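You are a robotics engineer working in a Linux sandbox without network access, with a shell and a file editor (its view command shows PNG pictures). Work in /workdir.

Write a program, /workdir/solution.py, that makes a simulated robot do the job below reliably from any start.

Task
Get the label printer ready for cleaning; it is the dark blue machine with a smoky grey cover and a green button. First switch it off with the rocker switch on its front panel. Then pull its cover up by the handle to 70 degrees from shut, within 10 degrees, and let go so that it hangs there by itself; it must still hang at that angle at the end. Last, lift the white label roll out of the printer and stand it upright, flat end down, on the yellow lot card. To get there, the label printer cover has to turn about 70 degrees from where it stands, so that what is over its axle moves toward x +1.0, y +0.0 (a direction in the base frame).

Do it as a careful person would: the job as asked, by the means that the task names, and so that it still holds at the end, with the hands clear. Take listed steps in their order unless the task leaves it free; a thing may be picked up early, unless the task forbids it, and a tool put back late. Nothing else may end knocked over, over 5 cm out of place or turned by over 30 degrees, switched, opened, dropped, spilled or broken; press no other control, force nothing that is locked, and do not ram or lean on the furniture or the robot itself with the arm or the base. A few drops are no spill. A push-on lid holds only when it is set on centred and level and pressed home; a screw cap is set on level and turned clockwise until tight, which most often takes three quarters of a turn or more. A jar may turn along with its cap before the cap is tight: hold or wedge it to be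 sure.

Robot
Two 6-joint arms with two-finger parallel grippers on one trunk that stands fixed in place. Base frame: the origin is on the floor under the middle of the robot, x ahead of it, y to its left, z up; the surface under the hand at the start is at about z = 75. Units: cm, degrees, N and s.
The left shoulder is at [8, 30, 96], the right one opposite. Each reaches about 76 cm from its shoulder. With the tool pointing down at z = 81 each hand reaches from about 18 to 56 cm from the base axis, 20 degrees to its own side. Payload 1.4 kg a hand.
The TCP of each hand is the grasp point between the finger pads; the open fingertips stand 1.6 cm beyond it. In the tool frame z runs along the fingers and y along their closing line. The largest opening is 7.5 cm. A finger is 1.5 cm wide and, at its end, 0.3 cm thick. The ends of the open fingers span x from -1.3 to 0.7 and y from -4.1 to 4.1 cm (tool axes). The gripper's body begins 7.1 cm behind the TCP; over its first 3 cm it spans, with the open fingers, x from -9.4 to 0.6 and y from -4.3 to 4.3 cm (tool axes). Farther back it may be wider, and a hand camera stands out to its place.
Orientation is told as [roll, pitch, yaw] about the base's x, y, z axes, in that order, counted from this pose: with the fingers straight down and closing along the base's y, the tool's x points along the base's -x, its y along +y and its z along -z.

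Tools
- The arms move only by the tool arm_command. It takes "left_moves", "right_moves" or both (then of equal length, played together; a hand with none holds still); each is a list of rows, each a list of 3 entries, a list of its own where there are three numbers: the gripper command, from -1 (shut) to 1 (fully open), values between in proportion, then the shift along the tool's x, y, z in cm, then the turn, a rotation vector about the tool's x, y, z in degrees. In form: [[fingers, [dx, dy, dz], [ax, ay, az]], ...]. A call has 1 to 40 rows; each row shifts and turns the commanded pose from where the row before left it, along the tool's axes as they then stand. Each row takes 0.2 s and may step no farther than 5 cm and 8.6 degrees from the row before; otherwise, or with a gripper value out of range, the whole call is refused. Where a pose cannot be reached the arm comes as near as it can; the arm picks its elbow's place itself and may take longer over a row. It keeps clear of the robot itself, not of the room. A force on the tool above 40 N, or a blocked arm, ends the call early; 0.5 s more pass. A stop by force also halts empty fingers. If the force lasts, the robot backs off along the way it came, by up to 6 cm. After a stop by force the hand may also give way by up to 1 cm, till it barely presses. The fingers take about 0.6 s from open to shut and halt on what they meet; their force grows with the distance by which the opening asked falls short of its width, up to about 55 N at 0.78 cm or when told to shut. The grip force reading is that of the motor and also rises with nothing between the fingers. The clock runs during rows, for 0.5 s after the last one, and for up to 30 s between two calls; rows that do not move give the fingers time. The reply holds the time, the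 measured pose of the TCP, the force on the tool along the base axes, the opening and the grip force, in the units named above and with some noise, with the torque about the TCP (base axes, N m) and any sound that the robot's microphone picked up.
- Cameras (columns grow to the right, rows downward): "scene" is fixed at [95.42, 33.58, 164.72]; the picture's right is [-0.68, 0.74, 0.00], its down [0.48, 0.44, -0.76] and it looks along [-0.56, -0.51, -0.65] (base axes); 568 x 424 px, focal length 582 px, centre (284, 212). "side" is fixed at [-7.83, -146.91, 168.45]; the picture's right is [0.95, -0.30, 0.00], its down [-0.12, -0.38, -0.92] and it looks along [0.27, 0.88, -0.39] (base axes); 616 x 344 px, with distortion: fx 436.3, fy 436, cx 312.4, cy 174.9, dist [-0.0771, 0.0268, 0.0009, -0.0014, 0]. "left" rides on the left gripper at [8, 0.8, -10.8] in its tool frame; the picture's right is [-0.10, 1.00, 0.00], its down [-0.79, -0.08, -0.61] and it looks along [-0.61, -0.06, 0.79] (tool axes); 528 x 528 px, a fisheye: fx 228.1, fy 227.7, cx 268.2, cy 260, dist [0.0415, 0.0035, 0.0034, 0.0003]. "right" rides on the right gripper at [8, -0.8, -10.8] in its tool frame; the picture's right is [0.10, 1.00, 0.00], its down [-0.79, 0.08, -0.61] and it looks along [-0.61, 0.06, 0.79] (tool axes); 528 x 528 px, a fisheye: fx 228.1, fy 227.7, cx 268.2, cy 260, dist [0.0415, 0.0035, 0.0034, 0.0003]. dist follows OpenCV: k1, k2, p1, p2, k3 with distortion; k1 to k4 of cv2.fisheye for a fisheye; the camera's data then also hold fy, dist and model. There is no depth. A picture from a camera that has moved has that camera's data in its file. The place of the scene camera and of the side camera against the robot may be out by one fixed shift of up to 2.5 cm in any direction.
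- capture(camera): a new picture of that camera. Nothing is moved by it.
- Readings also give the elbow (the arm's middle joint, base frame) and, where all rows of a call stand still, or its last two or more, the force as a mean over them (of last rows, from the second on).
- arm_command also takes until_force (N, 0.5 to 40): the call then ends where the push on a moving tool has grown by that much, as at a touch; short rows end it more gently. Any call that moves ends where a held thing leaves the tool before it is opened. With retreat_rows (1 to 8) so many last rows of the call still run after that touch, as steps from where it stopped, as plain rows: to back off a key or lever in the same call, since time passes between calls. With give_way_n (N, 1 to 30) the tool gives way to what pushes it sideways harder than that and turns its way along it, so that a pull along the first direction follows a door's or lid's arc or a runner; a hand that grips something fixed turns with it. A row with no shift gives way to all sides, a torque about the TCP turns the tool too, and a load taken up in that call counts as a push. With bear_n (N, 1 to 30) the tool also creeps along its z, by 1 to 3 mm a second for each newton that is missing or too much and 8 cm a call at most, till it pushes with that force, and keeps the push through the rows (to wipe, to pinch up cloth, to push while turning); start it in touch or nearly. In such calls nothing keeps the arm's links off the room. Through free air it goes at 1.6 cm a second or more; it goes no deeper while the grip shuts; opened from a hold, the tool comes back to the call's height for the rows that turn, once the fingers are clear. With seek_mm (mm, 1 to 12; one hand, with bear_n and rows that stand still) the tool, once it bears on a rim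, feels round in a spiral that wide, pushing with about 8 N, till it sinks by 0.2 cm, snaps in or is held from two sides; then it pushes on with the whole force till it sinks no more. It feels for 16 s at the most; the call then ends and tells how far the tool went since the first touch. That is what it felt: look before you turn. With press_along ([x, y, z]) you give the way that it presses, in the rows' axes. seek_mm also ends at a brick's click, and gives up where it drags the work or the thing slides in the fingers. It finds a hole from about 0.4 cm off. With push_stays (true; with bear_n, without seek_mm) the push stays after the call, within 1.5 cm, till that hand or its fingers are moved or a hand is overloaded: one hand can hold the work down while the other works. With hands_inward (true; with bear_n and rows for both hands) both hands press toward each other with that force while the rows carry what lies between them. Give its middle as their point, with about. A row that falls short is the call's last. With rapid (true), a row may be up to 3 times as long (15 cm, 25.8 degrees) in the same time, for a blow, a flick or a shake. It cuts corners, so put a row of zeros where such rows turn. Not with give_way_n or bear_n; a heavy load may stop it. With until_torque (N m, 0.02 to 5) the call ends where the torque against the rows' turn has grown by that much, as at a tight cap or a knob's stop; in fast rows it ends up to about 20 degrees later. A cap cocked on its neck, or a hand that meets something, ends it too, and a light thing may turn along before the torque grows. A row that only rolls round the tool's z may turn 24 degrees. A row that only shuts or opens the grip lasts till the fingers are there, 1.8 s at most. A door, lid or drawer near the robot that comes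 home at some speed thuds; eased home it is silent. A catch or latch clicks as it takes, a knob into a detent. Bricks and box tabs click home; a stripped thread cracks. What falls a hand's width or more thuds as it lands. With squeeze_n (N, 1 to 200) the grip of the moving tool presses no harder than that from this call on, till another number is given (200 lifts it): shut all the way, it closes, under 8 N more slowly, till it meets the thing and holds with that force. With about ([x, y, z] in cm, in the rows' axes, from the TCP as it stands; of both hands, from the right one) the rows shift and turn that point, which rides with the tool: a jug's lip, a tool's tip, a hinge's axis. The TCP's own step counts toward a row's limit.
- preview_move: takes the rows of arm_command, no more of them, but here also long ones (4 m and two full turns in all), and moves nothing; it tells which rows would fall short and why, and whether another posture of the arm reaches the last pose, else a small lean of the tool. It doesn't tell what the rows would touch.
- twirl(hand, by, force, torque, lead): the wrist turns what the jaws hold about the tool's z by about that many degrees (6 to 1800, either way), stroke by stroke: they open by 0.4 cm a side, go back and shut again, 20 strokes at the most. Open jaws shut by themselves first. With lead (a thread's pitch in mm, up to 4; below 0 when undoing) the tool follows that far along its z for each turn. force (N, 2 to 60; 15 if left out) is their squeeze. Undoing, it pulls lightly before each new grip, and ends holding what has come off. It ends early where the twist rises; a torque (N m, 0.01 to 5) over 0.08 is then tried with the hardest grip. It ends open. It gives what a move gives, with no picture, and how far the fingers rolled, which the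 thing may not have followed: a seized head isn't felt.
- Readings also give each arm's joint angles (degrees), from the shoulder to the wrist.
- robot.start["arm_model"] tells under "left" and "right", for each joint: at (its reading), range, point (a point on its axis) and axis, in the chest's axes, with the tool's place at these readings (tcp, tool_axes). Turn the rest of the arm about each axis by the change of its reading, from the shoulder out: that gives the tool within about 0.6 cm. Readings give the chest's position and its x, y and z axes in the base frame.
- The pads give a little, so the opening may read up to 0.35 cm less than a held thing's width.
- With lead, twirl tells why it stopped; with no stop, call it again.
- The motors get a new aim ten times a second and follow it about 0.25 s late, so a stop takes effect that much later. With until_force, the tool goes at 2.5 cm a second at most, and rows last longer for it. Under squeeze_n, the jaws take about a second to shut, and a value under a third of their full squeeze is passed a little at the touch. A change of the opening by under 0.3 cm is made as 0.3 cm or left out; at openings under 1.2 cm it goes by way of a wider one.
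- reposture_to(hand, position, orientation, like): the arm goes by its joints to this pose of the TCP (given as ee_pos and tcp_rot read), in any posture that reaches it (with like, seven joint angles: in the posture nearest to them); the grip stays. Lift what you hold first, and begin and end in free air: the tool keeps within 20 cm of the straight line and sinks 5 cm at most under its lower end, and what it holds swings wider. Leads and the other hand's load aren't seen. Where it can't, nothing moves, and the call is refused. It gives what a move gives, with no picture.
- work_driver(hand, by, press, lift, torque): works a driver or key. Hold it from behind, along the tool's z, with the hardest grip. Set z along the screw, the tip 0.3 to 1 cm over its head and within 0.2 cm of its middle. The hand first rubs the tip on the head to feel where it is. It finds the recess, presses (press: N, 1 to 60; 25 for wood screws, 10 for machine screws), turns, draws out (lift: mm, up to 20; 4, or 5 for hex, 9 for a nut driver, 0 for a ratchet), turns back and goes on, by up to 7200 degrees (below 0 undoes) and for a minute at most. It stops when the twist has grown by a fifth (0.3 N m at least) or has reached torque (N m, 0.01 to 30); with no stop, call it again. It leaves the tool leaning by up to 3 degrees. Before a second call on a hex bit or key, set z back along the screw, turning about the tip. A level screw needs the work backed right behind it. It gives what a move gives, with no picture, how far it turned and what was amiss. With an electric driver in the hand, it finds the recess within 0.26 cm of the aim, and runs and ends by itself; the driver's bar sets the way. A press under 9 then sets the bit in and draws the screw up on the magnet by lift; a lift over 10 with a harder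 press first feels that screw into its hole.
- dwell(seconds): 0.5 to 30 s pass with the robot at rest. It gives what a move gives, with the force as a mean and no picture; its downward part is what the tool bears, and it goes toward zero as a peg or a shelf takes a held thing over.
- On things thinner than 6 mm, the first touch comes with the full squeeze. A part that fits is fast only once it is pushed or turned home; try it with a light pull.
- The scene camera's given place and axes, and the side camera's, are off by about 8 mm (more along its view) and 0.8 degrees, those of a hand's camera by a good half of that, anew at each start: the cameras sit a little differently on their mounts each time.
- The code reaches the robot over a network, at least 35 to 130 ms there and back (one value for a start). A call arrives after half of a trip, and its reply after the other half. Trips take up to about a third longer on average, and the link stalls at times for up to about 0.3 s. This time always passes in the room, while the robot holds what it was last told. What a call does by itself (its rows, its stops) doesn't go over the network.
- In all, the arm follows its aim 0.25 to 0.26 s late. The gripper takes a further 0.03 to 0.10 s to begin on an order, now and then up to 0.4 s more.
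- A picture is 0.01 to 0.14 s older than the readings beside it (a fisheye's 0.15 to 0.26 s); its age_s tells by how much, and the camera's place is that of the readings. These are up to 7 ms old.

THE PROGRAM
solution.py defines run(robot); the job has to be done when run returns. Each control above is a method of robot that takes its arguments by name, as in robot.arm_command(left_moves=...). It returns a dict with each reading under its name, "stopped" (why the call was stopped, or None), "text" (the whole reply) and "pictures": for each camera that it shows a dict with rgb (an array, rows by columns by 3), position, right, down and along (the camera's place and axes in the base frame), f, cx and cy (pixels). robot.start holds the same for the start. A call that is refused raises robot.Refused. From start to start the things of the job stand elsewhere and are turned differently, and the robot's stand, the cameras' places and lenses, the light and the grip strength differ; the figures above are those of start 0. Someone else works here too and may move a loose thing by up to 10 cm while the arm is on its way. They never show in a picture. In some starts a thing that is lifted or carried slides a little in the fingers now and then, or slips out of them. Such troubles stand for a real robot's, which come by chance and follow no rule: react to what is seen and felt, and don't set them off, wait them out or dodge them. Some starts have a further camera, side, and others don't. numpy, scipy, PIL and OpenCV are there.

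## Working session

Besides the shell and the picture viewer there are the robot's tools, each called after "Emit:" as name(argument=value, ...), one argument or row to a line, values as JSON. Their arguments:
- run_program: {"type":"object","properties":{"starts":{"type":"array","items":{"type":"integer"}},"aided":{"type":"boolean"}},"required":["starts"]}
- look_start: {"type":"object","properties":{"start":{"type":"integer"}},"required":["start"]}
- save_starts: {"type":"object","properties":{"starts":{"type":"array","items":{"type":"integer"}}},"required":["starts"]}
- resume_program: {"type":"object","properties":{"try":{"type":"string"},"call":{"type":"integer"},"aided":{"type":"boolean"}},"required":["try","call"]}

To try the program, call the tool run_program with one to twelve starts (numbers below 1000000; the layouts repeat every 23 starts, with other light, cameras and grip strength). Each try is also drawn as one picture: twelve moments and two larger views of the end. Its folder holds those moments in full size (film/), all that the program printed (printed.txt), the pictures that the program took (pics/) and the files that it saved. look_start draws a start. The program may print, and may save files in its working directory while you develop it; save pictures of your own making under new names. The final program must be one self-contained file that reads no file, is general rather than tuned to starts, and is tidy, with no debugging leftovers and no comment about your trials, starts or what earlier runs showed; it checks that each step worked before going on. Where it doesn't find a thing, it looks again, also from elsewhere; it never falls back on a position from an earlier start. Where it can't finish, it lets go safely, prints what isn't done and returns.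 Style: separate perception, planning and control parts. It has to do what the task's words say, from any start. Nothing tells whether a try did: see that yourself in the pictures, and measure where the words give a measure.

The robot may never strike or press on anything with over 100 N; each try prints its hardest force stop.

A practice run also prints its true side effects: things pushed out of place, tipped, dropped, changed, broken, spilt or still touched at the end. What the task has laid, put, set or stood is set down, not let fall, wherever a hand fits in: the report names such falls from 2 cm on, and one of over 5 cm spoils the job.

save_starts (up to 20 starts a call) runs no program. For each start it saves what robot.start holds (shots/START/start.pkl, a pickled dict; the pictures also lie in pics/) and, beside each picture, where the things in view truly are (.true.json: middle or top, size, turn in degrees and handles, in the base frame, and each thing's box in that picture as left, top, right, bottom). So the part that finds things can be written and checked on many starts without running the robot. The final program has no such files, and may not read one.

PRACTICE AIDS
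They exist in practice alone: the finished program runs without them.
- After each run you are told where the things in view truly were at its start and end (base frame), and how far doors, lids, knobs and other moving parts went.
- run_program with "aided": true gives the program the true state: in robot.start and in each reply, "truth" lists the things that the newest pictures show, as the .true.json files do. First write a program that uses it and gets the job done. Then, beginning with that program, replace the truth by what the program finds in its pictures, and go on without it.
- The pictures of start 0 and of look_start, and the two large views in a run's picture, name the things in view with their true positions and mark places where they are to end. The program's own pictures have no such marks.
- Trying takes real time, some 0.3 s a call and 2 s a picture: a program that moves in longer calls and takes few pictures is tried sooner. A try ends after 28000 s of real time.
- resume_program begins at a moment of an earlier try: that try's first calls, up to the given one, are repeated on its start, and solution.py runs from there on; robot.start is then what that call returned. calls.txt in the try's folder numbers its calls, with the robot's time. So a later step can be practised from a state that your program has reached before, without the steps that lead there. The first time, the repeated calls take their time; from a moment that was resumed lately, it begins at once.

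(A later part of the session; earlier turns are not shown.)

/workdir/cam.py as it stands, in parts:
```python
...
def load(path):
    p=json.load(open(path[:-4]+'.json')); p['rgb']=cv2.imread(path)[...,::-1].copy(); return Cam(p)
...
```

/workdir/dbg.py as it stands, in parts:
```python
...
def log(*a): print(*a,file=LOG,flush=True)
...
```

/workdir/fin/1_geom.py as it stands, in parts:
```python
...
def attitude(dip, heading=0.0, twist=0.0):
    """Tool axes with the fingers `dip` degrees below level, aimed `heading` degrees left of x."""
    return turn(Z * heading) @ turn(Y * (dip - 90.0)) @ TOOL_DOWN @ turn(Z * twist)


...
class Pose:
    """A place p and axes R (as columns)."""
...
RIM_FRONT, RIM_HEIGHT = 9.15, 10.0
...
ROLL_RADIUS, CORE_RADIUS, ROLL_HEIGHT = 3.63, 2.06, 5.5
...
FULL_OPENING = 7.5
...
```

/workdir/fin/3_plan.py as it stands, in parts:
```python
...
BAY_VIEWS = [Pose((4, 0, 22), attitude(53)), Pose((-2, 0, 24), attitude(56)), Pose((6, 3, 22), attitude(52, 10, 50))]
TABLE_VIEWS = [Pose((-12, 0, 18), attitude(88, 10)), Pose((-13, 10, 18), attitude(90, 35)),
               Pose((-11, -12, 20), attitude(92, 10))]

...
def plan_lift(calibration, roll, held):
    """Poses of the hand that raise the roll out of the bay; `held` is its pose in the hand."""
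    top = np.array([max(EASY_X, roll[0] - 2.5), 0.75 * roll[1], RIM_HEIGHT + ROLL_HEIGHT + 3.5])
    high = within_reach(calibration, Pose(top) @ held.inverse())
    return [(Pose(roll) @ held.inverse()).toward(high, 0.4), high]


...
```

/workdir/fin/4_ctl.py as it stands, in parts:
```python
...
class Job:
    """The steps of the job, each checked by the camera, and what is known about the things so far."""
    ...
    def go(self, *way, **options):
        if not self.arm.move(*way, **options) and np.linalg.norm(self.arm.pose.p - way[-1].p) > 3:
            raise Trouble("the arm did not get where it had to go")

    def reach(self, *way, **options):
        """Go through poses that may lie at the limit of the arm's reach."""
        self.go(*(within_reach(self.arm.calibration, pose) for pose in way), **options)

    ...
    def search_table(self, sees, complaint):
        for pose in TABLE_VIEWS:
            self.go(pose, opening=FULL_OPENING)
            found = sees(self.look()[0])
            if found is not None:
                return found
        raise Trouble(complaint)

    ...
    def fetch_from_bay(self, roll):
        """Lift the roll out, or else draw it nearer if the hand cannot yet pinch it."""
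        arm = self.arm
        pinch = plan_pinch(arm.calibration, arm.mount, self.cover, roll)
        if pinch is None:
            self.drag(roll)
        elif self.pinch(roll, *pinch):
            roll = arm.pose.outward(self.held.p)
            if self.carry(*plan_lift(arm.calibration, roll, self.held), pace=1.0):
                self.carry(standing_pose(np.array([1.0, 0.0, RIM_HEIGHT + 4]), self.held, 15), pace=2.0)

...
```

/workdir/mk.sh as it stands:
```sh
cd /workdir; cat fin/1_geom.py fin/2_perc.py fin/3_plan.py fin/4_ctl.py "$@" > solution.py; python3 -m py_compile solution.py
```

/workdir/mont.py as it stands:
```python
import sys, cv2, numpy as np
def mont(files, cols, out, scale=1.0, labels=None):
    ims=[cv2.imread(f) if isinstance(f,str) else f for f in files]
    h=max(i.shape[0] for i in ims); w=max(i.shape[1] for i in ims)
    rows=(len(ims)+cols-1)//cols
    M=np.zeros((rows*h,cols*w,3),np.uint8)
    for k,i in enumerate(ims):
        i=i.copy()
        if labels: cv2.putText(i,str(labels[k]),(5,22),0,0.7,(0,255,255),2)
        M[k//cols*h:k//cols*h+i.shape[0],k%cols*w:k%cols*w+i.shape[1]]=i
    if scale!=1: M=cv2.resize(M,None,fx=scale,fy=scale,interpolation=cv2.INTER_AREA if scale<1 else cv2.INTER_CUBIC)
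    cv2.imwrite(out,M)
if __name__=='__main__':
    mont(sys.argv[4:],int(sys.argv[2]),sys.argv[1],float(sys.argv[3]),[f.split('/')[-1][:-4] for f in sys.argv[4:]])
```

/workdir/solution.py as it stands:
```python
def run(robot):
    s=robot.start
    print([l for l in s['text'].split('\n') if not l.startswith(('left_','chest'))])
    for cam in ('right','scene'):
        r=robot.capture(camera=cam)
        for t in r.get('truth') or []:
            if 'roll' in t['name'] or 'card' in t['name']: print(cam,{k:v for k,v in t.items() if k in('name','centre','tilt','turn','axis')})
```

```bash
cd /workdir && ls runs/025_start1025/pics runs/026_start1025/pics runs/027*/pics runs/028*/pics; for s in 1024 1025; do sed -n '/== drag/,/== search_roll/p' runs/024_start$s/log.txt | head -26 | cut -c1-120; done; python3 gr.py 020 021 024
```

```text
runs/025_start1025/pics:
133_right.json
133_right.png
134_scene.json
134_scene.png

runs/026_start1025/pics:
135_right.json
135_right.png
136_scene.json
136_scene.png

runs/027_start1024/pics:
134_right.json
134_right.png
135_scene.json
135_scene.png

runs/028_start1024/pics:
136_right.json
136_right.png
137_scene.json
137_scene.png
== drag [18.25 -3.73  8.91]
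t 104.1 at [14.69 -4.72 15.6 ] dip 55 h 13 lag [-0.2  0.2  0.3] F [-7 -1 -1] w 0.0  
  shot 10 switch -0.0  cover 69.2 roll [18.3  -3.7   8.85] 0 card [-19.8   3.   -6.4] 0
     locate [-0.01 -0.56  0.08] [ 0.5 -0.4  0.1]
     find_roll -> [18.27 -3.66  8.95]
t 105.9 at [15.33 -5.01 14.76] dip 55 h 14 lag [-0.2  0.1  0.4] F [-6 -1 -2] w 0.0  
t 107.3 at [16.09 -4.94 13.64] dip 55 h 14 lag [-0.  -0.1  0.3] F [-6 -1  0] w 0.0  
t 108.5 at [16.34 -4.69 12.51] dip 55 h 14 lag [-0.3 -0.2  0.2] F [-7 -1 -1] w 0.0  
t 110.0 at [17.16 -4.27 11.67] dip 55 h 14 lag [-0.2 -0.1  0.3] F [-8 -2 -2] w 0.0  
t 111.2 at [17.69 -4.11 11.12] dip 55 h 14 lag [-0.  -0.   0.4] F [-7 -1  0] w 0.0  
t 112.4 at [18.01 -4.03 10.63] dip 54 h 14 lag [ 0.1 -0.   0.8] F [-2  0  1] w 0.0  
t 113.6 at [18.18 -3.99  9.58] dip 55 h 14 lag [-0.1 -0.1  0.7] F [-2 -1  1] w 0.0  
t 114.8 at [17.76 -3.33  8.42] dip 55 h 14 lag [ 0.2 -0.2 -0.4] F [9 2 1] w 0.0  
t 115.9 at [17.33 -2.84  8.24] dip 55 h 14 lag [ 0.2 -0.1 -0.7] F [9 2 0] w 0.0  
t 117.1 at [16.86 -2.23  8.97] dip 55 h 15 lag [ 0.2 -0.  -0.8] F [7 1 0] w 0.0  
t 118.3 at [15.94 -1.56  9.09] dip 56 h 15 lag [-0.  -0.2 -1. ] F [7 1 1] w 0.0  
t 119.5 at [15.36 -0.6   9.36] dip 56 h 15 lag [-0.  -0.1 -0.9] F [7 1 0] w 0.0  
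t 120.8 at [14.77  0.27  9.26] dip 56 h 15 lag [ 0.1 -0.1 -1. ] F [8 3 0] w 0.0  
t 123.6 at [ 7.24  0.04 20.74] dip 56 h 15 lag [ 0.2  0.  -0.3] F [8 2 2] w 0.0  
== search_roll
== drag [23.45 -5.41  8.94]
t 132.8 at [18.79 -6.15 15.27] dip 44 h 11 lag [-0.1 -0.1  0.8] F [-2 -1  0] w 0.0  
  shot 12 switch -0.0  cover 69.2 roll [23.5  -5.3   8.85] 0 card [-19.8   3.   -6.4] 0
     locate None
     find_roll -> [23.47 -5.11  8.79]
t 134.6 at [19.43 -5.81 13.85] dip 45 h 11 lag [-0.2 -0.   0.4] F [-7 -3 -1] w 0.0  
== drag [16.73 -5.93  8.85]
t 98.0 at [12.93 -6.43 15.24] dip 56 h 13 lag [-0.3  0.  -0. ] F [0 0 2] w 0.0  
  shot 10 switch -0.0  cover 69.1 roll [16.7  -5.9   8.85] 0 card [-19.8   3.   -6.4] 0
     locate None
     find_roll -> [16.64 -5.4   8.89]
t 99.5 at [13.28 -6.23 13.69] dip 58 h 14 lag [-0.5 -0.  -0.7] F [-6 -2 -1] w 0.0  
t 100.7 at [14.27 -5.91 13.33] dip 57 h 14 lag [-0.3 -0.  -0.5] F [-7 -2  0] w 0.0  
t 101.9 at [14.72 -5.65 12.44] dip 57 h 14 lag [-0.3 -0.  -0.5] F [-8 -2 -2] w 0.0  
t 103.1 at [15.25 -5.43 11.62] dip 57 h 14 lag [-0.4 -0.1 -0.4] F [-5 -2  0] w 0.0  
t 104.3 at [15.68 -5.26 10.93] dip 57 h 15 lag [-0.3  0.1 -0.4] F [-7 -3 -1] w 0.0  
t 105.5 at [15.89 -5.18  9.96] dip 58 h 14 lag [-0.5  0.1 -0.6] F [-7 -3  0] w 0.0  
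t 106.7 at [16.54 -5.02  9.72] dip 56 h 14 lag [-0.3  0.2 -0.2] F [-3  0  1] w 0.0  
t 107.7 at [16.66 -5.    9.75] dip 56 h 14 lag [-0.2  0.3 -0. ] F [1 0 1] w 0.0  
t 108.8 at [16.24 -4.66  8.89] dip 57 h 14 lag [-0.2 -0.2 -0.6] F [2 0 2] w 0.0  
t 110.0 at [16.05 -3.88  9.2 ] dip 57 h 14 lag [-0.2 -0.1 -0.3] F [-7 -2 -1] w 0.0  
t 111.2 at [15.83 -2.86  9.24] dip 57 h 15 lag [-0.1  0.  -0.5] F [-1 -1  1] w 0.0  
t 112.4 at [15.55 -2.27  9.18] dip 57 h 15 lag [-0.2 -0.1 -0.5] F [-3 -2  1] w 0.0  
t 113.6 at [15.38 -1.53  9.2 ] dip 57 h 14 lag [-0.2 -0.  -0.6] F [-4 -2  0] w 0.0  
t 114.8 at [15.26 -0.84  9.37] dip 57 h 15 lag [-0.2 -0.1 -0.4] F [-7 -4  0] w 0.0  
t 116.0 at [14.94 -0.11  8.94] dip 57 h 15 lag [-0.2  0.  -0.8] F [2 0 1] w 0.0  
t 117.2 at [14.75  0.5   9.46] dip 57 h 15 lag [-0.2 -0.  -0.3] F [-7 -3 -1] w 0.0  
t 118.3 at [14.68  1.1   9.51] dip 56 h 14 lag [-0.2 -0.1 -0.3] F [3 0 1] w 0.0  
t 121.1 at [ 7.35  0.08 19.64] dip 58 h 16 lag [ 0.4  0.1 -1.4] F [7 3 2] w 0.0  
== search_roll
== drag [23.94 -1.91  8.82]
t 130.0 at [19.37 -3.16 14.11] dip 45 h 16 lag [-0.2  0.2 -0.2] F [-9 -1 -1] w 0.0  
020_start10  dip 49 rel [-0.07 -2.54 -0.62] gripshift [0.11 0.06 0.02] 2.10 2.10 2.10 2.04 tilt 1 dz 0.13
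020_start12  dip 52 rel [-0.01 -2.43 -0.88] gripshift [-0.02  0.05  0.25] 2.30 2.27 2.27 2.27 tilt 2 dz 1.05
020_start13  dip 54 rel [-0.12 -2.62 -1.05] gripshift [ 0.12 -0.01 -0.21] 2.42 2.42 2.42 2.42 tilt 1 dz 1.34
020_start14  dip 49 rel [-0.02 -2.53 -0.97] gripshift [0.19 0.07 0.44] 2.05 2.05 2.05 2.05 tilt 3 dz 0.87
020_start15  dip 51 rel [ 0.   -2.61 -0.86] gripshift [ 0.17 -0.11  0.2 ] 2.48 2.46 2.46 2.44 tilt 2 dz 1.22
020_start17  dip 51 rel [ 0.   -2.46 -0.78] gripshift [ 0.01 -0.   -0.36] 2.15 2.15 2.15 2.15 tilt 1 dz 1.05
020_start18  dip 54 rel [ 0.15 -2.47 -0.92] gripshift [ 0.04 -0.02  0.03] 2.08 2.08 2.08 2.08 tilt 2 dz 0.80
020_start6   dip 51 rel [ 0.07 -2.5  -0.91] gripshift [-0.07 -0.04 -0.13] 2.31 2.31 2.31 2.31 tilt 1 dz 1.45
021_start17  dip 51 rel [-0.15 -2.57 -0.78] gripshift [ 0.15  0.06 -0.15] 1.98 1.98 1.98 1.98 tilt 2 dz 0.22
021_start17  dip 52 rel [-0.01 -2.46 -0.84] gripshift [ 0.26 -0.01  0.02] 2.13 2.13 2.13 2.13 tilt 1 dz 1.36
021_start20  dip 54 rel [ 0.06 -2.49 -1.5 ] gripshift [ 0.07 -0.08 -0.1 ] 2.69 2.69 2.69 2.67 tilt 3 dz 2.06
021_start20  dip 53 rel [-0.06 -2.47 -0.82] gripshift [ 0.   -0.06  0.  ] 2.30 2.30 2.30 2.30 tilt 1 dz 1.63
021_start22  dip 54 rel [-0.05 -2.48 -1.06] gripshift [ 0.28 -0.    0.09] 2.29 2.29 2.29 2.29 tilt 2 dz 0.91
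021_start22  dip 53 rel [-0.02 -2.44 -0.83] gripshift [ 0.1  -0.03  0.  ] 2.52 2.52 2.52 2.52 tilt 1 dz 1.46
021_start23  dip 54 rel [ 0.16 -2.43 -0.86] gripshift [0.1  0.01 0.04] 2.09 2.05 2.05 2.05 tilt 1 dz 0.63
021_start23  dip 52 rel [-0.11 -2.42 -0.97] gripshift [ 0.11 -0.07  0.  ] 2.20 2.20 2.20 2.20 tilt 1 dz 1.27
024_start1024 dip 50 rel [ 0.11 -2.55 -1.35] gripshift [ 0.09 -0.03  0.73] 2.16 2.16 2.16 2.16 tilt 2 dz 0.92
024_start1025 dip 54 rel [-0.31 -2.57 -0.69] gripshift [ 0.12 -0.03  0.08] 2.10 2.10 2.07 1.95 tilt 3 dz 0.45
```

Emit:
resume_program(
  try="023_start1025",
  call=110,
  aided=true,
)

```text
start 1025: the program ran to its end; ended at 147 s after 2 calls; force stops 0; side effects: label roll in is still touched; picture: runs/029_start1025/film.png
truly, at the start (base frame, cm): label printer power switch middle [48.2, -1.2, 82.8], turned to 50.0 degrees (shut 0.0, open 50.0); label printer cover middle [67.9, -10.0, 92.8], turned to -0.0 degrees (shut 0.0, open 100.0); lot card middle [29.0, -7.0, 75.0], turned -85.0 degrees; date coder heat switch middle [47.3, 34.0, 81.8], turned to -0.0 degrees (shut 0.0, open 50.0); check weigher power switch middle [49.2, -37.2, 82.8], turned to 50.0 degrees (shut 0.0, open 50.0); pre-inked stamp middle [35.0, -21.0, 78.9], turned -90.0 degrees; label printer print button middle [49.0, -17.8, 82.9], slid to -0.0 (shut 0.0, open 0.5); packing list middle [32.0, 20.0, 75.0], its own corners [[23.9, 10.0, 75.0], [38.6, 9.0, 75.0], [40.1, 30.0, 75.0], [25.4, 31.0, 75.0]], 100% lying open; sample pouch middle [32.0, 52.0, 75.2]; check weigher tare button middle [50.0, -58.0, 82.9], slid to -0.0 (shut 0.0, open 0.5); check weigher pan middle [65.5, -48.0, 86.8], slid to -0.0 (shut -0.3, open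 1.1); pouch sealer time dial middle [47.9, 62.0, 82.2], turned to 0.0 degrees (shut 0.0, open 120.0); date coder arm middle [70.0, 24.0, 105.8], turned to -0.0 degrees (shut 0.0, open 34.0); pouch sealer power switch middle [48.2, 69.5, 82.8], turned to 50.0 degrees (shut 0.0, open 50.0); sample pouch middle [32.0, 68.0, 75.2]; code scanner power switch middle [49.2, -72.0, 82.8], turned to 50.0 degrees (shut 0.0, open 50.0)
truly, at the end (base frame, cm): label printer power switch middle [47.3, -1.2, 81.8], turned to -0.0 degrees (shut 0.0, open 50.0); label printer cover middle [75.7, -10.0, 101.8], turned to 70.2 degrees (shut 0.0, open 100.0); started label roll middle [49.2, -11.2, 97.7], turned -120.0 degrees; lot card middle [29.0, -7.0, 75.0], turned -85.0 degrees; date coder heat switch middle [47.3, 34.0, 81.8], turned to -0.0 degrees (shut 0.0, open 50.0); label printer print button middle [49.0, -17.8, 82.9], slid to -0.0 (shut 0.0, open 0.5); packing list middle [32.0, 20.0, 75.0], its own corners [[23.9, 10.0, 75.0], [38.6, 9.0, 75.0], [40.1, 30.0, 75.0], [25.4, 31.0, 75.0]], 100% lying open; pre-inked stamp middle [35.0, -21.0, 78.9], turned -90.0 degrees; sample pouch middle [32.0, 52.0, 75.2]; check weigher power switch middle [49.2, -37.2, 82.8], turned to 50.0 degrees (shut 0.0, open 50.0); pouch sealer time dial middle [47.9, 62.0, 82.2], turned to 0.0 degrees (shut 0.0, open 120.0); date coder arm middle [70.0, 24.0, 105.8], turned to -0.0 degrees (shut 0.0, open 34.0); check weigher pan middle [65.5, -48.0, 86.8], slid to -0.0 (shut -0.3, open 1.1); pouch sealer power switch middle [48.2, 69.5, 82.8], turned to 50.0 degrees (shut 0.0, open 50.0); sample pouch middle [32.0, 68.0, 75.2]; weighing cup middle [87.0, -26.5, 79.0], turned -90.0 degrees
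truly, parts that move: label printer power switch turns from 0 (shut) to 50 (open) degrees: 50 at the start, -0 to 50 on the way, -0 at the end; label printer cover turns from 0 (shut) to 100 (open) degrees: -0 at the start, -0 to 70.2 on the way, 70.2 at the end; date coder heat switch turns from 0 (shut) to 50 (open) degrees: -0 at the start, -0 to -0 on the way, -0 at the end; check weigher power switch turns from 0 (shut) to 50 (open) degrees: 50 at the start, 50 to 50 on the way, 50 at the end; label printer print button slides from 0 (shut) to 5 (open) mm: -0 at the start, -0 to -0 on the way, -0 at the end; check weigher tare button slides from 0 (shut) to 5 (open) mm: -0 at the start, -0 to -0 on the way, -0 at the end; check weigher pan slides from -3 (shut) to 11 (open) mm: -0 at the start, -0 to -0 on the way, -0 at the end; pouch sealer time dial turns from 0 (shut) to 120 (open) degrees: 0 at the start, 0 to 0 on the way, 0 at the end
['clock: 147.1', 'right_ee_pos: [49.98, -13.0, 98.89]', 'right_tcp_rot: [2.1, -35.4, 11.6]', 'right_wrist_force: [5.0, 1.1, 0.3]', 'right_ft_torque: [0.0, 0.0, 0.0]', 'right_gripper_width: 2.53', 'right_gripper_force: 35.4', 'right_joint angles: [21.7, 21.4, 0.0, 81.3, 42.0, 93.8, 8.3]', 'right_elbow: [16.8, -25.7, 120.59]', "right joints allow a turn about the tool's z of: [110.0, -130.0]"]
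right {'name': 'started label roll', 'centre': [49.2, -11.2, 97.7], 'tilt': 3}
right {'name': 'lot card', 'centre': [29.0, -7.0, 75.0], 'tilt': 0}
scene {'name': 'started label roll', 'centre': [49.2, -11.2, 97.7], 'tilt': 3}
scene {'name': 'lot card', 'centre': [29.0, -7.0, 75.0], 'tilt': 0}
```

```bash
cd /workdir && python3 mont.py v/a.png 4 0.9 runs/025_start1025/pics/133_right.png runs/026_start1025/pics/135_right.png runs/027_start1024/pics/134_right.png runs/028_start1024/pics/136_right.png; ls runs/023_start1025/film runs/029*/film; grep -h -A3 "w 2\.[0-9]* " runs/02[014]*/log.txt | grep "at \[1[3-6]\.[0-9]* .* 1[4-8]\.[0-9 ]*\]" | cut -c1-110
```

```text
runs/023_start1025/film:
00_0s.png
01_12s.png
02_29s.png
03_40s.png
04_51s.png
05_69s.png
06_81s.png
07_99s.png
08_111s.png
09_123s.png
10_147s.png
11_163s.png

runs/029_start1025/film:
00_138s.png
01_138s.png
02_147s.png
03_147s.png
04_147s.png
05_147s.png
06_147s.png
07_147s.png
08_147s.png
09_147s.png
10_147s.png
11_147s.png
t 142.0 at [14.27 -2.26 17.11] dip 45 h -1 lag [-0.3 -0.1 -1.2] F [-2 -2 -3] w 2.1  
t 138.2 at [14.48 -3.5  16.15] dip 48 h 0 lag [-0.2 -0.3 -1.9] F [ 0  0 -2] w 2.27  
t 144.8 at [14.76 -2.5  16.56] dip 50 h 11 lag [-0.4 -0.1 -1.4] F [-7 -2 -5] w 2.42  
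t 116.1 at [15.06 -4.31 16.27] dip 47 h -9 lag [-0.2 -0.4 -2. ] F [-1  0 -4] w 2.05  
t 142.5 at [15.08 -2.87 16.09] dip 45 h 18 lag [-0.4 -0.1 -2. ] F [7 2 1] w 2.46  
t 135.5 at [14.6  -3.01 15.85] dip 49 h 2 lag [-0.1 -0.2 -2.3] F [7 1 0] w 2.15  ['stops so far: 1, the hardes
t 111.2 at [14.52 -0.56 16.1 ] dip 56 h 4 lag [-0.4  0.1 -1.9] F [ 0  2 -4] w 2.08  
t 106.3 at [14.11 -4.08 16.5 ] dip 48 h -9 lag [-0.3 -0.2 -1.6] F [16  5  3] w 2.31  
t 110.0 at [14.88 -1.94 16.45] dip 49 h 12 lag [-0.3 -0.2 -1.5] F [-10  -4  -4] w 2.69  
t 156.3 at [14.56 -3.8  16.21] dip 49 h 1 lag [-0.2 -0.3 -1.8] F [-5 -2 -4] w 2.29  
t 148.8 at [14.29 -3.4  16.23] dip 56 h -4 lag [-0.3 -0.2 -1.7] F [ 1 -1 -3] w 2.05  
t 185.6 at [14.9  -2.63 16.09] dip 47 h 10 lag [-0.2 -0.2 -2. ] F [ 1  0 -4] w 2.16  
t 182.7 at [14.27 -3.33 15.05] dip 51 h 2 lag [-0.4 -0.2 -3. ] F [15  4  2] w 2.1  
```

View /workdir/v/a.png

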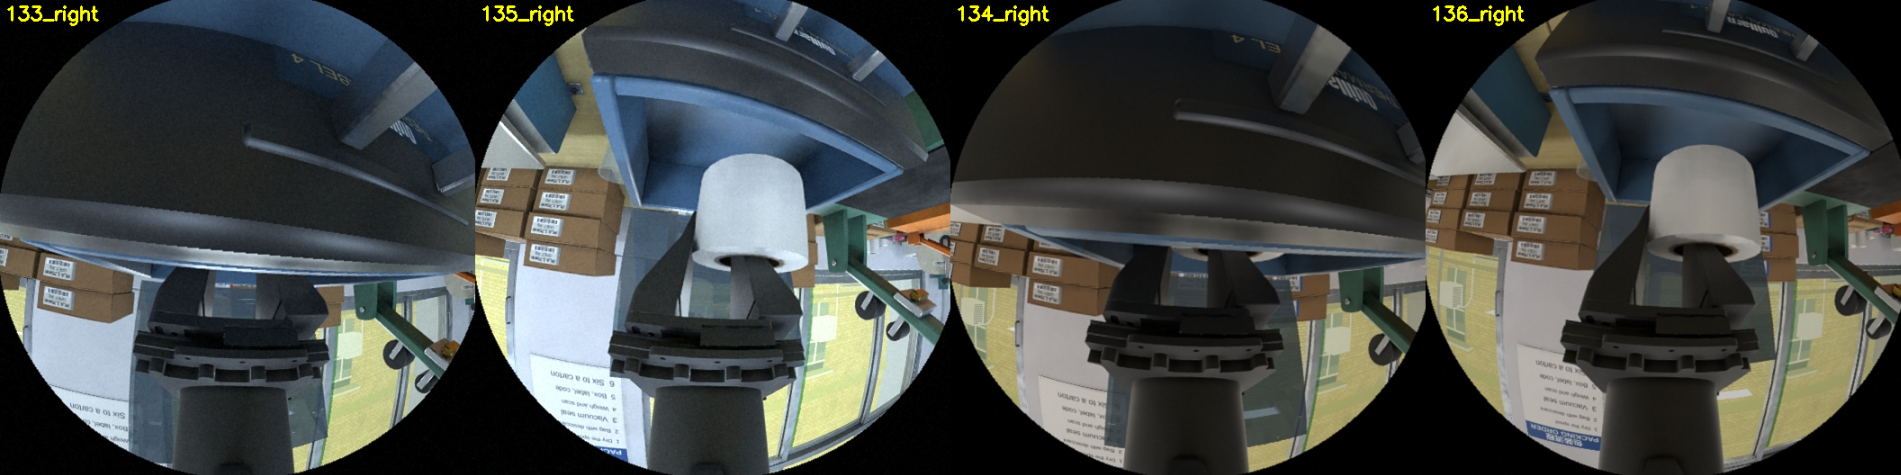

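```bash
cd /workdir && python3 mont.py v/a.png 3 1.0 runs/023_start1025/film/09_123s.png runs/023_start1025/film/10_147s.png runs/029_start1025/film/11_147s.png runs/023_start1024/film/07_131s.png runs/023_start1024/film/08_157s.png runs/023_start1024/film/09_186s.png; cat runs/029_start1025/calls.txt | tail -6; sed -n 106,114p runs/023_start1025/calls.txt; sed -n 107,115p runs/023_start1024/calls.txt; grep -n "left the tool\|thud" -r runs/*/log.txt | cut -c1-260
```

```text
107 138.4 s arm_command
108 141.2 s arm_command
109 144.4 s arm_command
110 147.1 s arm_command
111 147.2 s capture
112 147.2 s capture
106 137.4 s arm_command
107 138.4 s arm_command
108 141.2 s arm_command
109 144.4 s arm_command
110 146.9 s arm_command
111 148.5 s arm_command
112 149.8 s arm_command
113 151.0 s arm_command
114 151.1 s capture
107 141.9 s arm_command
108 143.0 s arm_command
109 145.2 s arm_command
110 148.5 s arm_command
111 150.8 s arm_command
112 152.4 s arm_command
113 153.9 s arm_command
114 155.3 s arm_command
115 155.4 s capture
runs/019_start10/log.txt:116:t 111.2 at [14.62  2.74 16.26] dip 40 h 4 lag [0. 0. 0.] F [-13  -7  -4] w 0.09 stopped in row 11 (right hand): the held thing left the tool; the commanded pose is now the measured one ['stopped in row 11 (right hand): the held thi
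runs/019_start10/log.txt:139:t 134.3 at [15.58 -1.88 13.34] dip 45 h -1 lag [0. 0. 0.] F [-2 -2  0] w 0.0 stopped in row 8 (right hand): the held thing left the tool; the commanded pose is now the measured one ['stopped in row 8 (right hand): the held thing le
```

View /workdir/v/a.png

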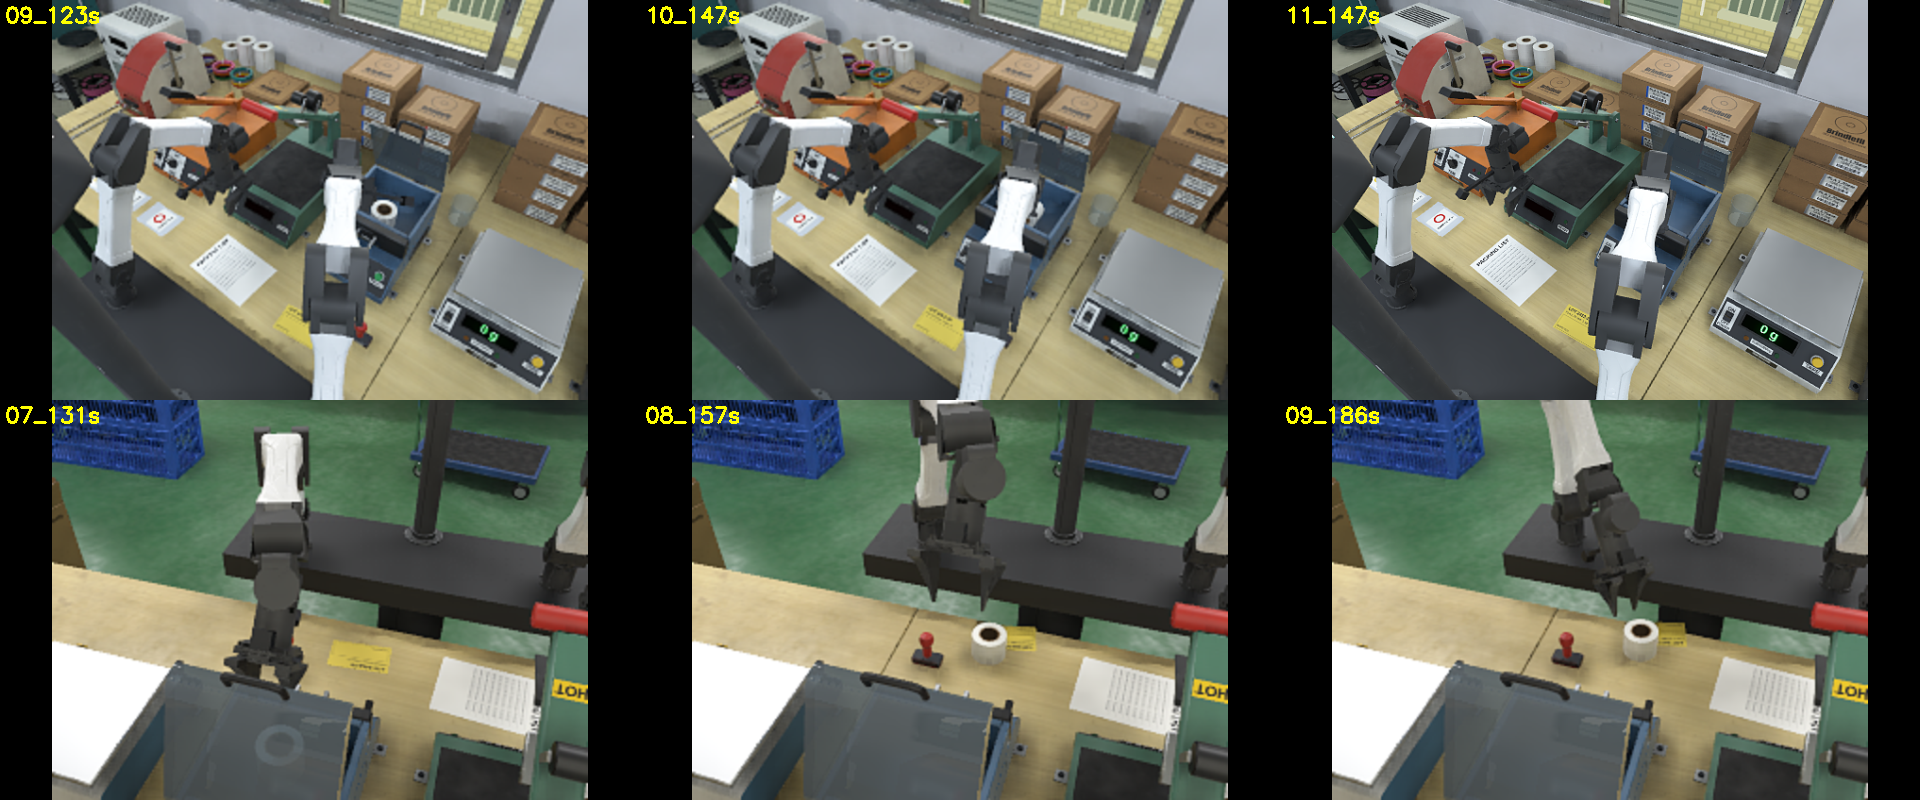

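Emit:
resume_program(
  try="023_start1025",
  call=121,
  aided=false,
)

```text
start 1025: the program ran to its end; ended at 160 s after 2 calls; force stops 0; side effects: label roll in tipped; label roll in was dropped, not set down; picture: runs/030_start1025/film.png
truly, at the start (base frame, cm): label printer power switch middle [48.2, -1.2, 82.8], turned to 50.0 degrees (shut 0.0, open 50.0); label printer cover middle [67.9, -10.0, 92.8], turned to -0.0 degrees (shut 0.0, open 100.0); lot card middle [29.0, -7.0, 75.0], turned -85.0 degrees; date coder heat switch middle [47.3, 34.0, 81.8], turned to -0.0 degrees (shut 0.0, open 50.0); check weigher power switch middle [49.2, -37.2, 82.8], turned to 50.0 degrees (shut 0.0, open 50.0); pre-inked stamp middle [35.0, -21.0, 78.9], turned -90.0 degrees; label printer print button middle [49.0, -17.8, 82.9], slid to -0.0 (shut 0.0, open 0.5); packing list middle [32.0, 20.0, 75.0], its own corners [[23.9, 10.0, 75.0], [38.6, 9.0, 75.0], [40.1, 30.0, 75.0], [25.4, 31.0, 75.0]], 100% lying open; sample pouch middle [32.0, 52.0, 75.2]; check weigher tare button middle [50.0, -58.0, 82.9], slid to -0.0 (shut 0.0, open 0.5); check weigher pan middle [65.5, -48.0, 86.8], slid to -0.0 (shut -0.3, open 1.1); pouch sealer time dial middle [47.9, 62.0, 82.2], turned to 0.0 degrees (shut 0.0, open 120.0); date coder arm middle [70.0, 24.0, 105.8], turned to -0.0 degrees (shut 0.0, open 34.0); pouch sealer power switch middle [48.2, 69.5, 82.8], turned to 50.0 degrees (shut 0.0, open 50.0); sample pouch middle [32.0, 68.0, 75.2]; code scanner power switch middle [49.2, -72.0, 82.8], turned to 50.0 degrees (shut 0.0, open 50.0)
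truly, at the end (base frame, cm): 
truly, parts that move: label printer power switch turns from 0 (shut) to 50 (open) degrees: 50 at the start, -0 to 50 on the way, -0 at the end; label printer cover turns from 0 (shut) to 100 (open) degrees: -0 at the start, -0 to 70.2 on the way, 70.2 at the end; date coder heat switch turns from 0 (shut) to 50 (open) degrees: -0 at the start, -0 to -0 on the way, -0 at the end; check weigher power switch turns from 0 (shut) to 50 (open) degrees: 50 at the start, 50 to 50 on the way, 50 at the end; label printer print button slides from 0 (shut) to 5 (open) mm: -0 at the start, -0 to -0 on the way, -0 at the end; check weigher tare button slides from 0 (shut) to 5 (open) mm: -0 at the start, -0 to -0 on the way, -0 at the end; check weigher pan slides from -3 (shut) to 11 (open) mm: -0 at the start, -0 to -0 on the way, -0 at the end; pouch sealer time dial turns from 0 (shut) to 120 (open) degrees: 0 at the start, 0 to 0 on the way, 0 at the end
['clock: 159.8', 'right_ee_pos: [30.37, -3.08, 100.13]', 'right_tcp_rot: [1.0, -0.9, 27.9]', 'right_wrist_force: [-3.0, -4.7, -2.2]', 'right_ft_torque: [0.03, -0.03, -0.03]', 'right_gripper_width: 7.5', 'right_gripper_force: 0.0', 'right_joint angles: [45.4, 30.4, 0.0, 60.8, 87.6, 89.3, 17.6]', 'right_elbow: [16.8, -19.0, 118.79]', 'right hand out of reach, approached as far as the arm can: row 4 (row 4: joint 4 at its end (1 is at the shoulder); short by 2.5 cm and 6.0 degrees)', "right joints allow a turn about the tool's z of: [100.0, -140.0]"]
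```

```bash
cd /workdir && cat dv.py; echo ----; cat dev.py | head -40; echo ----; python3 - <<'E'
import pickle,glob
e=pickle.load(open('runs/024_start1025/shot015.pkl','rb'))
for t in e['truth']:
    if 'roll' in t['name'] or 'stamp' in t['name']: print(t)
s=pickle.load(open(glob.glob('shots/*/start.pkl')[0],'rb'))
print(s['arm_model']['right']['range'], s['arm_model']['right']['at'])
E
```

```text
import pickle, glob, json, sys, time
for _f in sorted(glob.glob('/workdir/fin/*.py')): exec(compile(open(_f).read(),_f,'exec'))
from mont import mont
np.set_printoptions(precision=2,suppress=True,linewidth=200)
def P0(st):
    for f in glob.glob(f'/workdir/shots/{st%23}/pics/*.true.json'):
        for t in json.load(open(f))['things']:
            if t['name']=='label printer cover': return np.array(t['pivot'])-[29.4,0,10.3]
s0=pickle.load(open('/workdir/shots/0/start.pkl','rb'))
class _R: start=s0
MOUNT=Arm(_R).mount
def shot(run,k):
    e=pickle.load(open(f'/workdir/runs/{run}/shot{k:03d}.pkl','rb'))
    return View.past_gripper(Picture(e['data']),Pose(*e['mount']),e['w']).seen_from(Pose(*e['camera'])),e
def draw(view,edges=None,z=1.5):
    im=(255*(view.picture.rgb/255)**.7*(0.6+0.4*view.clear[...,None])).astype(np.uint8)[...,::-1]; im=cv2.resize(im,None,fx=z,fy=z,interpolation=cv2.INTER_CUBIC)
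    if edges:
        pts,pix,nor,vis,fo=edges.trace(view,2.5)
        for u,q,v,f in zip(view.pixels(pts),pix,vis,fo):
            cv2.circle(im,tuple(((u+.5)*z-.5).round().astype(int)),1,(0,255,255) if f and np.linalg.norm(u-q)<1 else (0,0,255) if v else (255,0,0),-1)
    return im
----
import pickle, glob, json, sys
exec(open('/workdir/src/a_geom.py').read()); exec(open('/workdir/src/b_perc.py').read()); exec(open('/workdir/src/b1_roll.py').read()); exec(open('/workdir/src/b1b_more.py').read())
from mont import mont
np.set_printoptions(precision=2,suppress=True,linewidth=170)
def readpose(r,h='right'): return Pose(r[h+'_ee_pos'],Rotation.from_euler('xyz',r[h+'_tcp_rot'],degrees=True).as_matrix()@TOOL_DOWN)
def P0(st):
    for f in glob.glob(f'/workdir/shots/{st%23}/pics/*.true.json'):
        for t in json.load(open(f))['things']:
            if t['name']=='label printer cover': return np.array(t['pivot'])-[29.4,0,10.3]
s0=pickle.load(open('/workdir/shots/0/start.pkl','rb'))
MOUNT=readpose(s0).inverse()@Picture(s0['pictures']['right']).reported
def draw(pic,cam,edges,clear,z=2):
    pts,pix,nor,vis,fo=trace_edges(pic,cam,edges,clear,2.5)
    im=(255*(pic.rgb/255)**.7*(0.6+0.4*clear[...,None])).astype(np.uint8)[...,::-1]; im=cv2.resize(im,None,fx=z,fy=z,interpolation=cv2.INTER_CUBIC)
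    pr=pic.project(cam,pts)
    for u,q,v,f in zip(pr,pix,vis,fo):
        cv2.circle(im,tuple(((u+.5)*z-.5).round().astype(int)),1,(0,255,255) if f and np.linalg.norm(u-q)<1 else (0,0,255) if v else (255,0,0),-1)
    return im
----
{'name': 'started label roll', 'centre': [28.2, -8.1, 85.9], 'size': [7.2, 7.2, 5.5], 'yaw': -87.0, 'tilt': 3, 'foot_top_z': [82.9, 88.8]}
{'name': 'pre-inked stamp', 'centre': [35.0, -21.0, 78.9], 'size': [6.2, 3.2, 7.8], 'yaw': -90.0, 'tilt': 0, 'foot_top_z': [75.0, 82.8], 'handles': [[35.0, -21.0, 81.0]]}
[[-148.0, 173.0], [-88.0, 118.0], [0.0, 0.0], [2.0, 175.0], [-88.0, 88.0], [2.0, 178.0], [-118.0, 118.0]] [-0.3, 26.84, 0.0, 93.32, 59.86, 89.47, -0.25]
```

```bash
cd /workdir && python3 - <<'E'
import re
p='fin/3_plan.py'; s=open(p).read()
s=s.replace("RIM_HEIGHT + ROLL_HEIGHT + 3.5])","RIM_HEIGHT + ROLL_HEIGHT + 5])")
s=s.replace("Pose((-13, 10, 18), attitude(90, 35))","Pose((-13, 10, 16), attitude(84, 35))").replace("Pose((-11, -12, 20), attitude(92, 10))","Pose((-11, -12, 18), attitude(88, 10))")
open(p,'w').write(s)
p='fin/4_ctl.py'; s=open(p).read()
s=s.replace("np.array([1.0, 0.0, RIM_HEIGHT + 4])","np.array([1.0, 0.0, RIM_HEIGHT + 4.5])")
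s=s.replace("""        for pose in TABLE_VIEWS:
            self.go(pose, opening=FULL_OPENING)""","""        for pose in TABLE_VIEWS:
            self.reach(pose, opening=FULL_OPENING)""")
open(p,'w').write(s)
E
cat > drop.py <<'E'

# practice only: lose the roll once on the way
_run=run
class _Dropper:
    def __init__(s,robot):
        s.r=robot; s.start=robot.start; s.Refused=robot.Refused; s.job=None; s.gone=0.0; s.done=False
        rng=np.random.default_rng(int(abs(sum(robot.start['right_joint angles'])*1000+sum(robot.start['left_ee_pos'])*7777)))
        s.at=rng.uniform(*DROP_RANGE); log('DROP planned at %.1f'%s.at)
    def __getattr__(s,n): return getattr(s.r,n)
    def arm_command(s,right_moves,**k):
        if s.done or JOB[0].held is None: return s.r.arm_command(right_moves=right_moves,**k)
        for i,row in enumerate(right_moves):
            s.gone+=np.linalg.norm(row[1])
            if s.gone>s.at:
                s.done=True
                rows=right_moves[:i]+[[-0.05,r[1],r[2]] for r in right_moves[i:i+3]]
                s.r.arm_command(right_moves=rows,**k)
                r=dict(s.r.arm_command(right_moves=[[-1,[0,0,0],[0,0,0]]]*3)); r['stopped']='DROPPED the held thing left the tool'
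                print('drop at %.1f'%s.at); return r
        return s.r.arm_command(right_moves=right_moves,**k)
JOB=[None]; DROP_RANGE=(9,46)
_init=Job.__init__
def _init1(s,robot): _init(s,robot); JOB[0]=s
Job.__init__=_init1
def run(robot): _run(_Dropper(robot))
E
bash mk.sh dbg.py drop.py && echo ok
```

```text
ok
```

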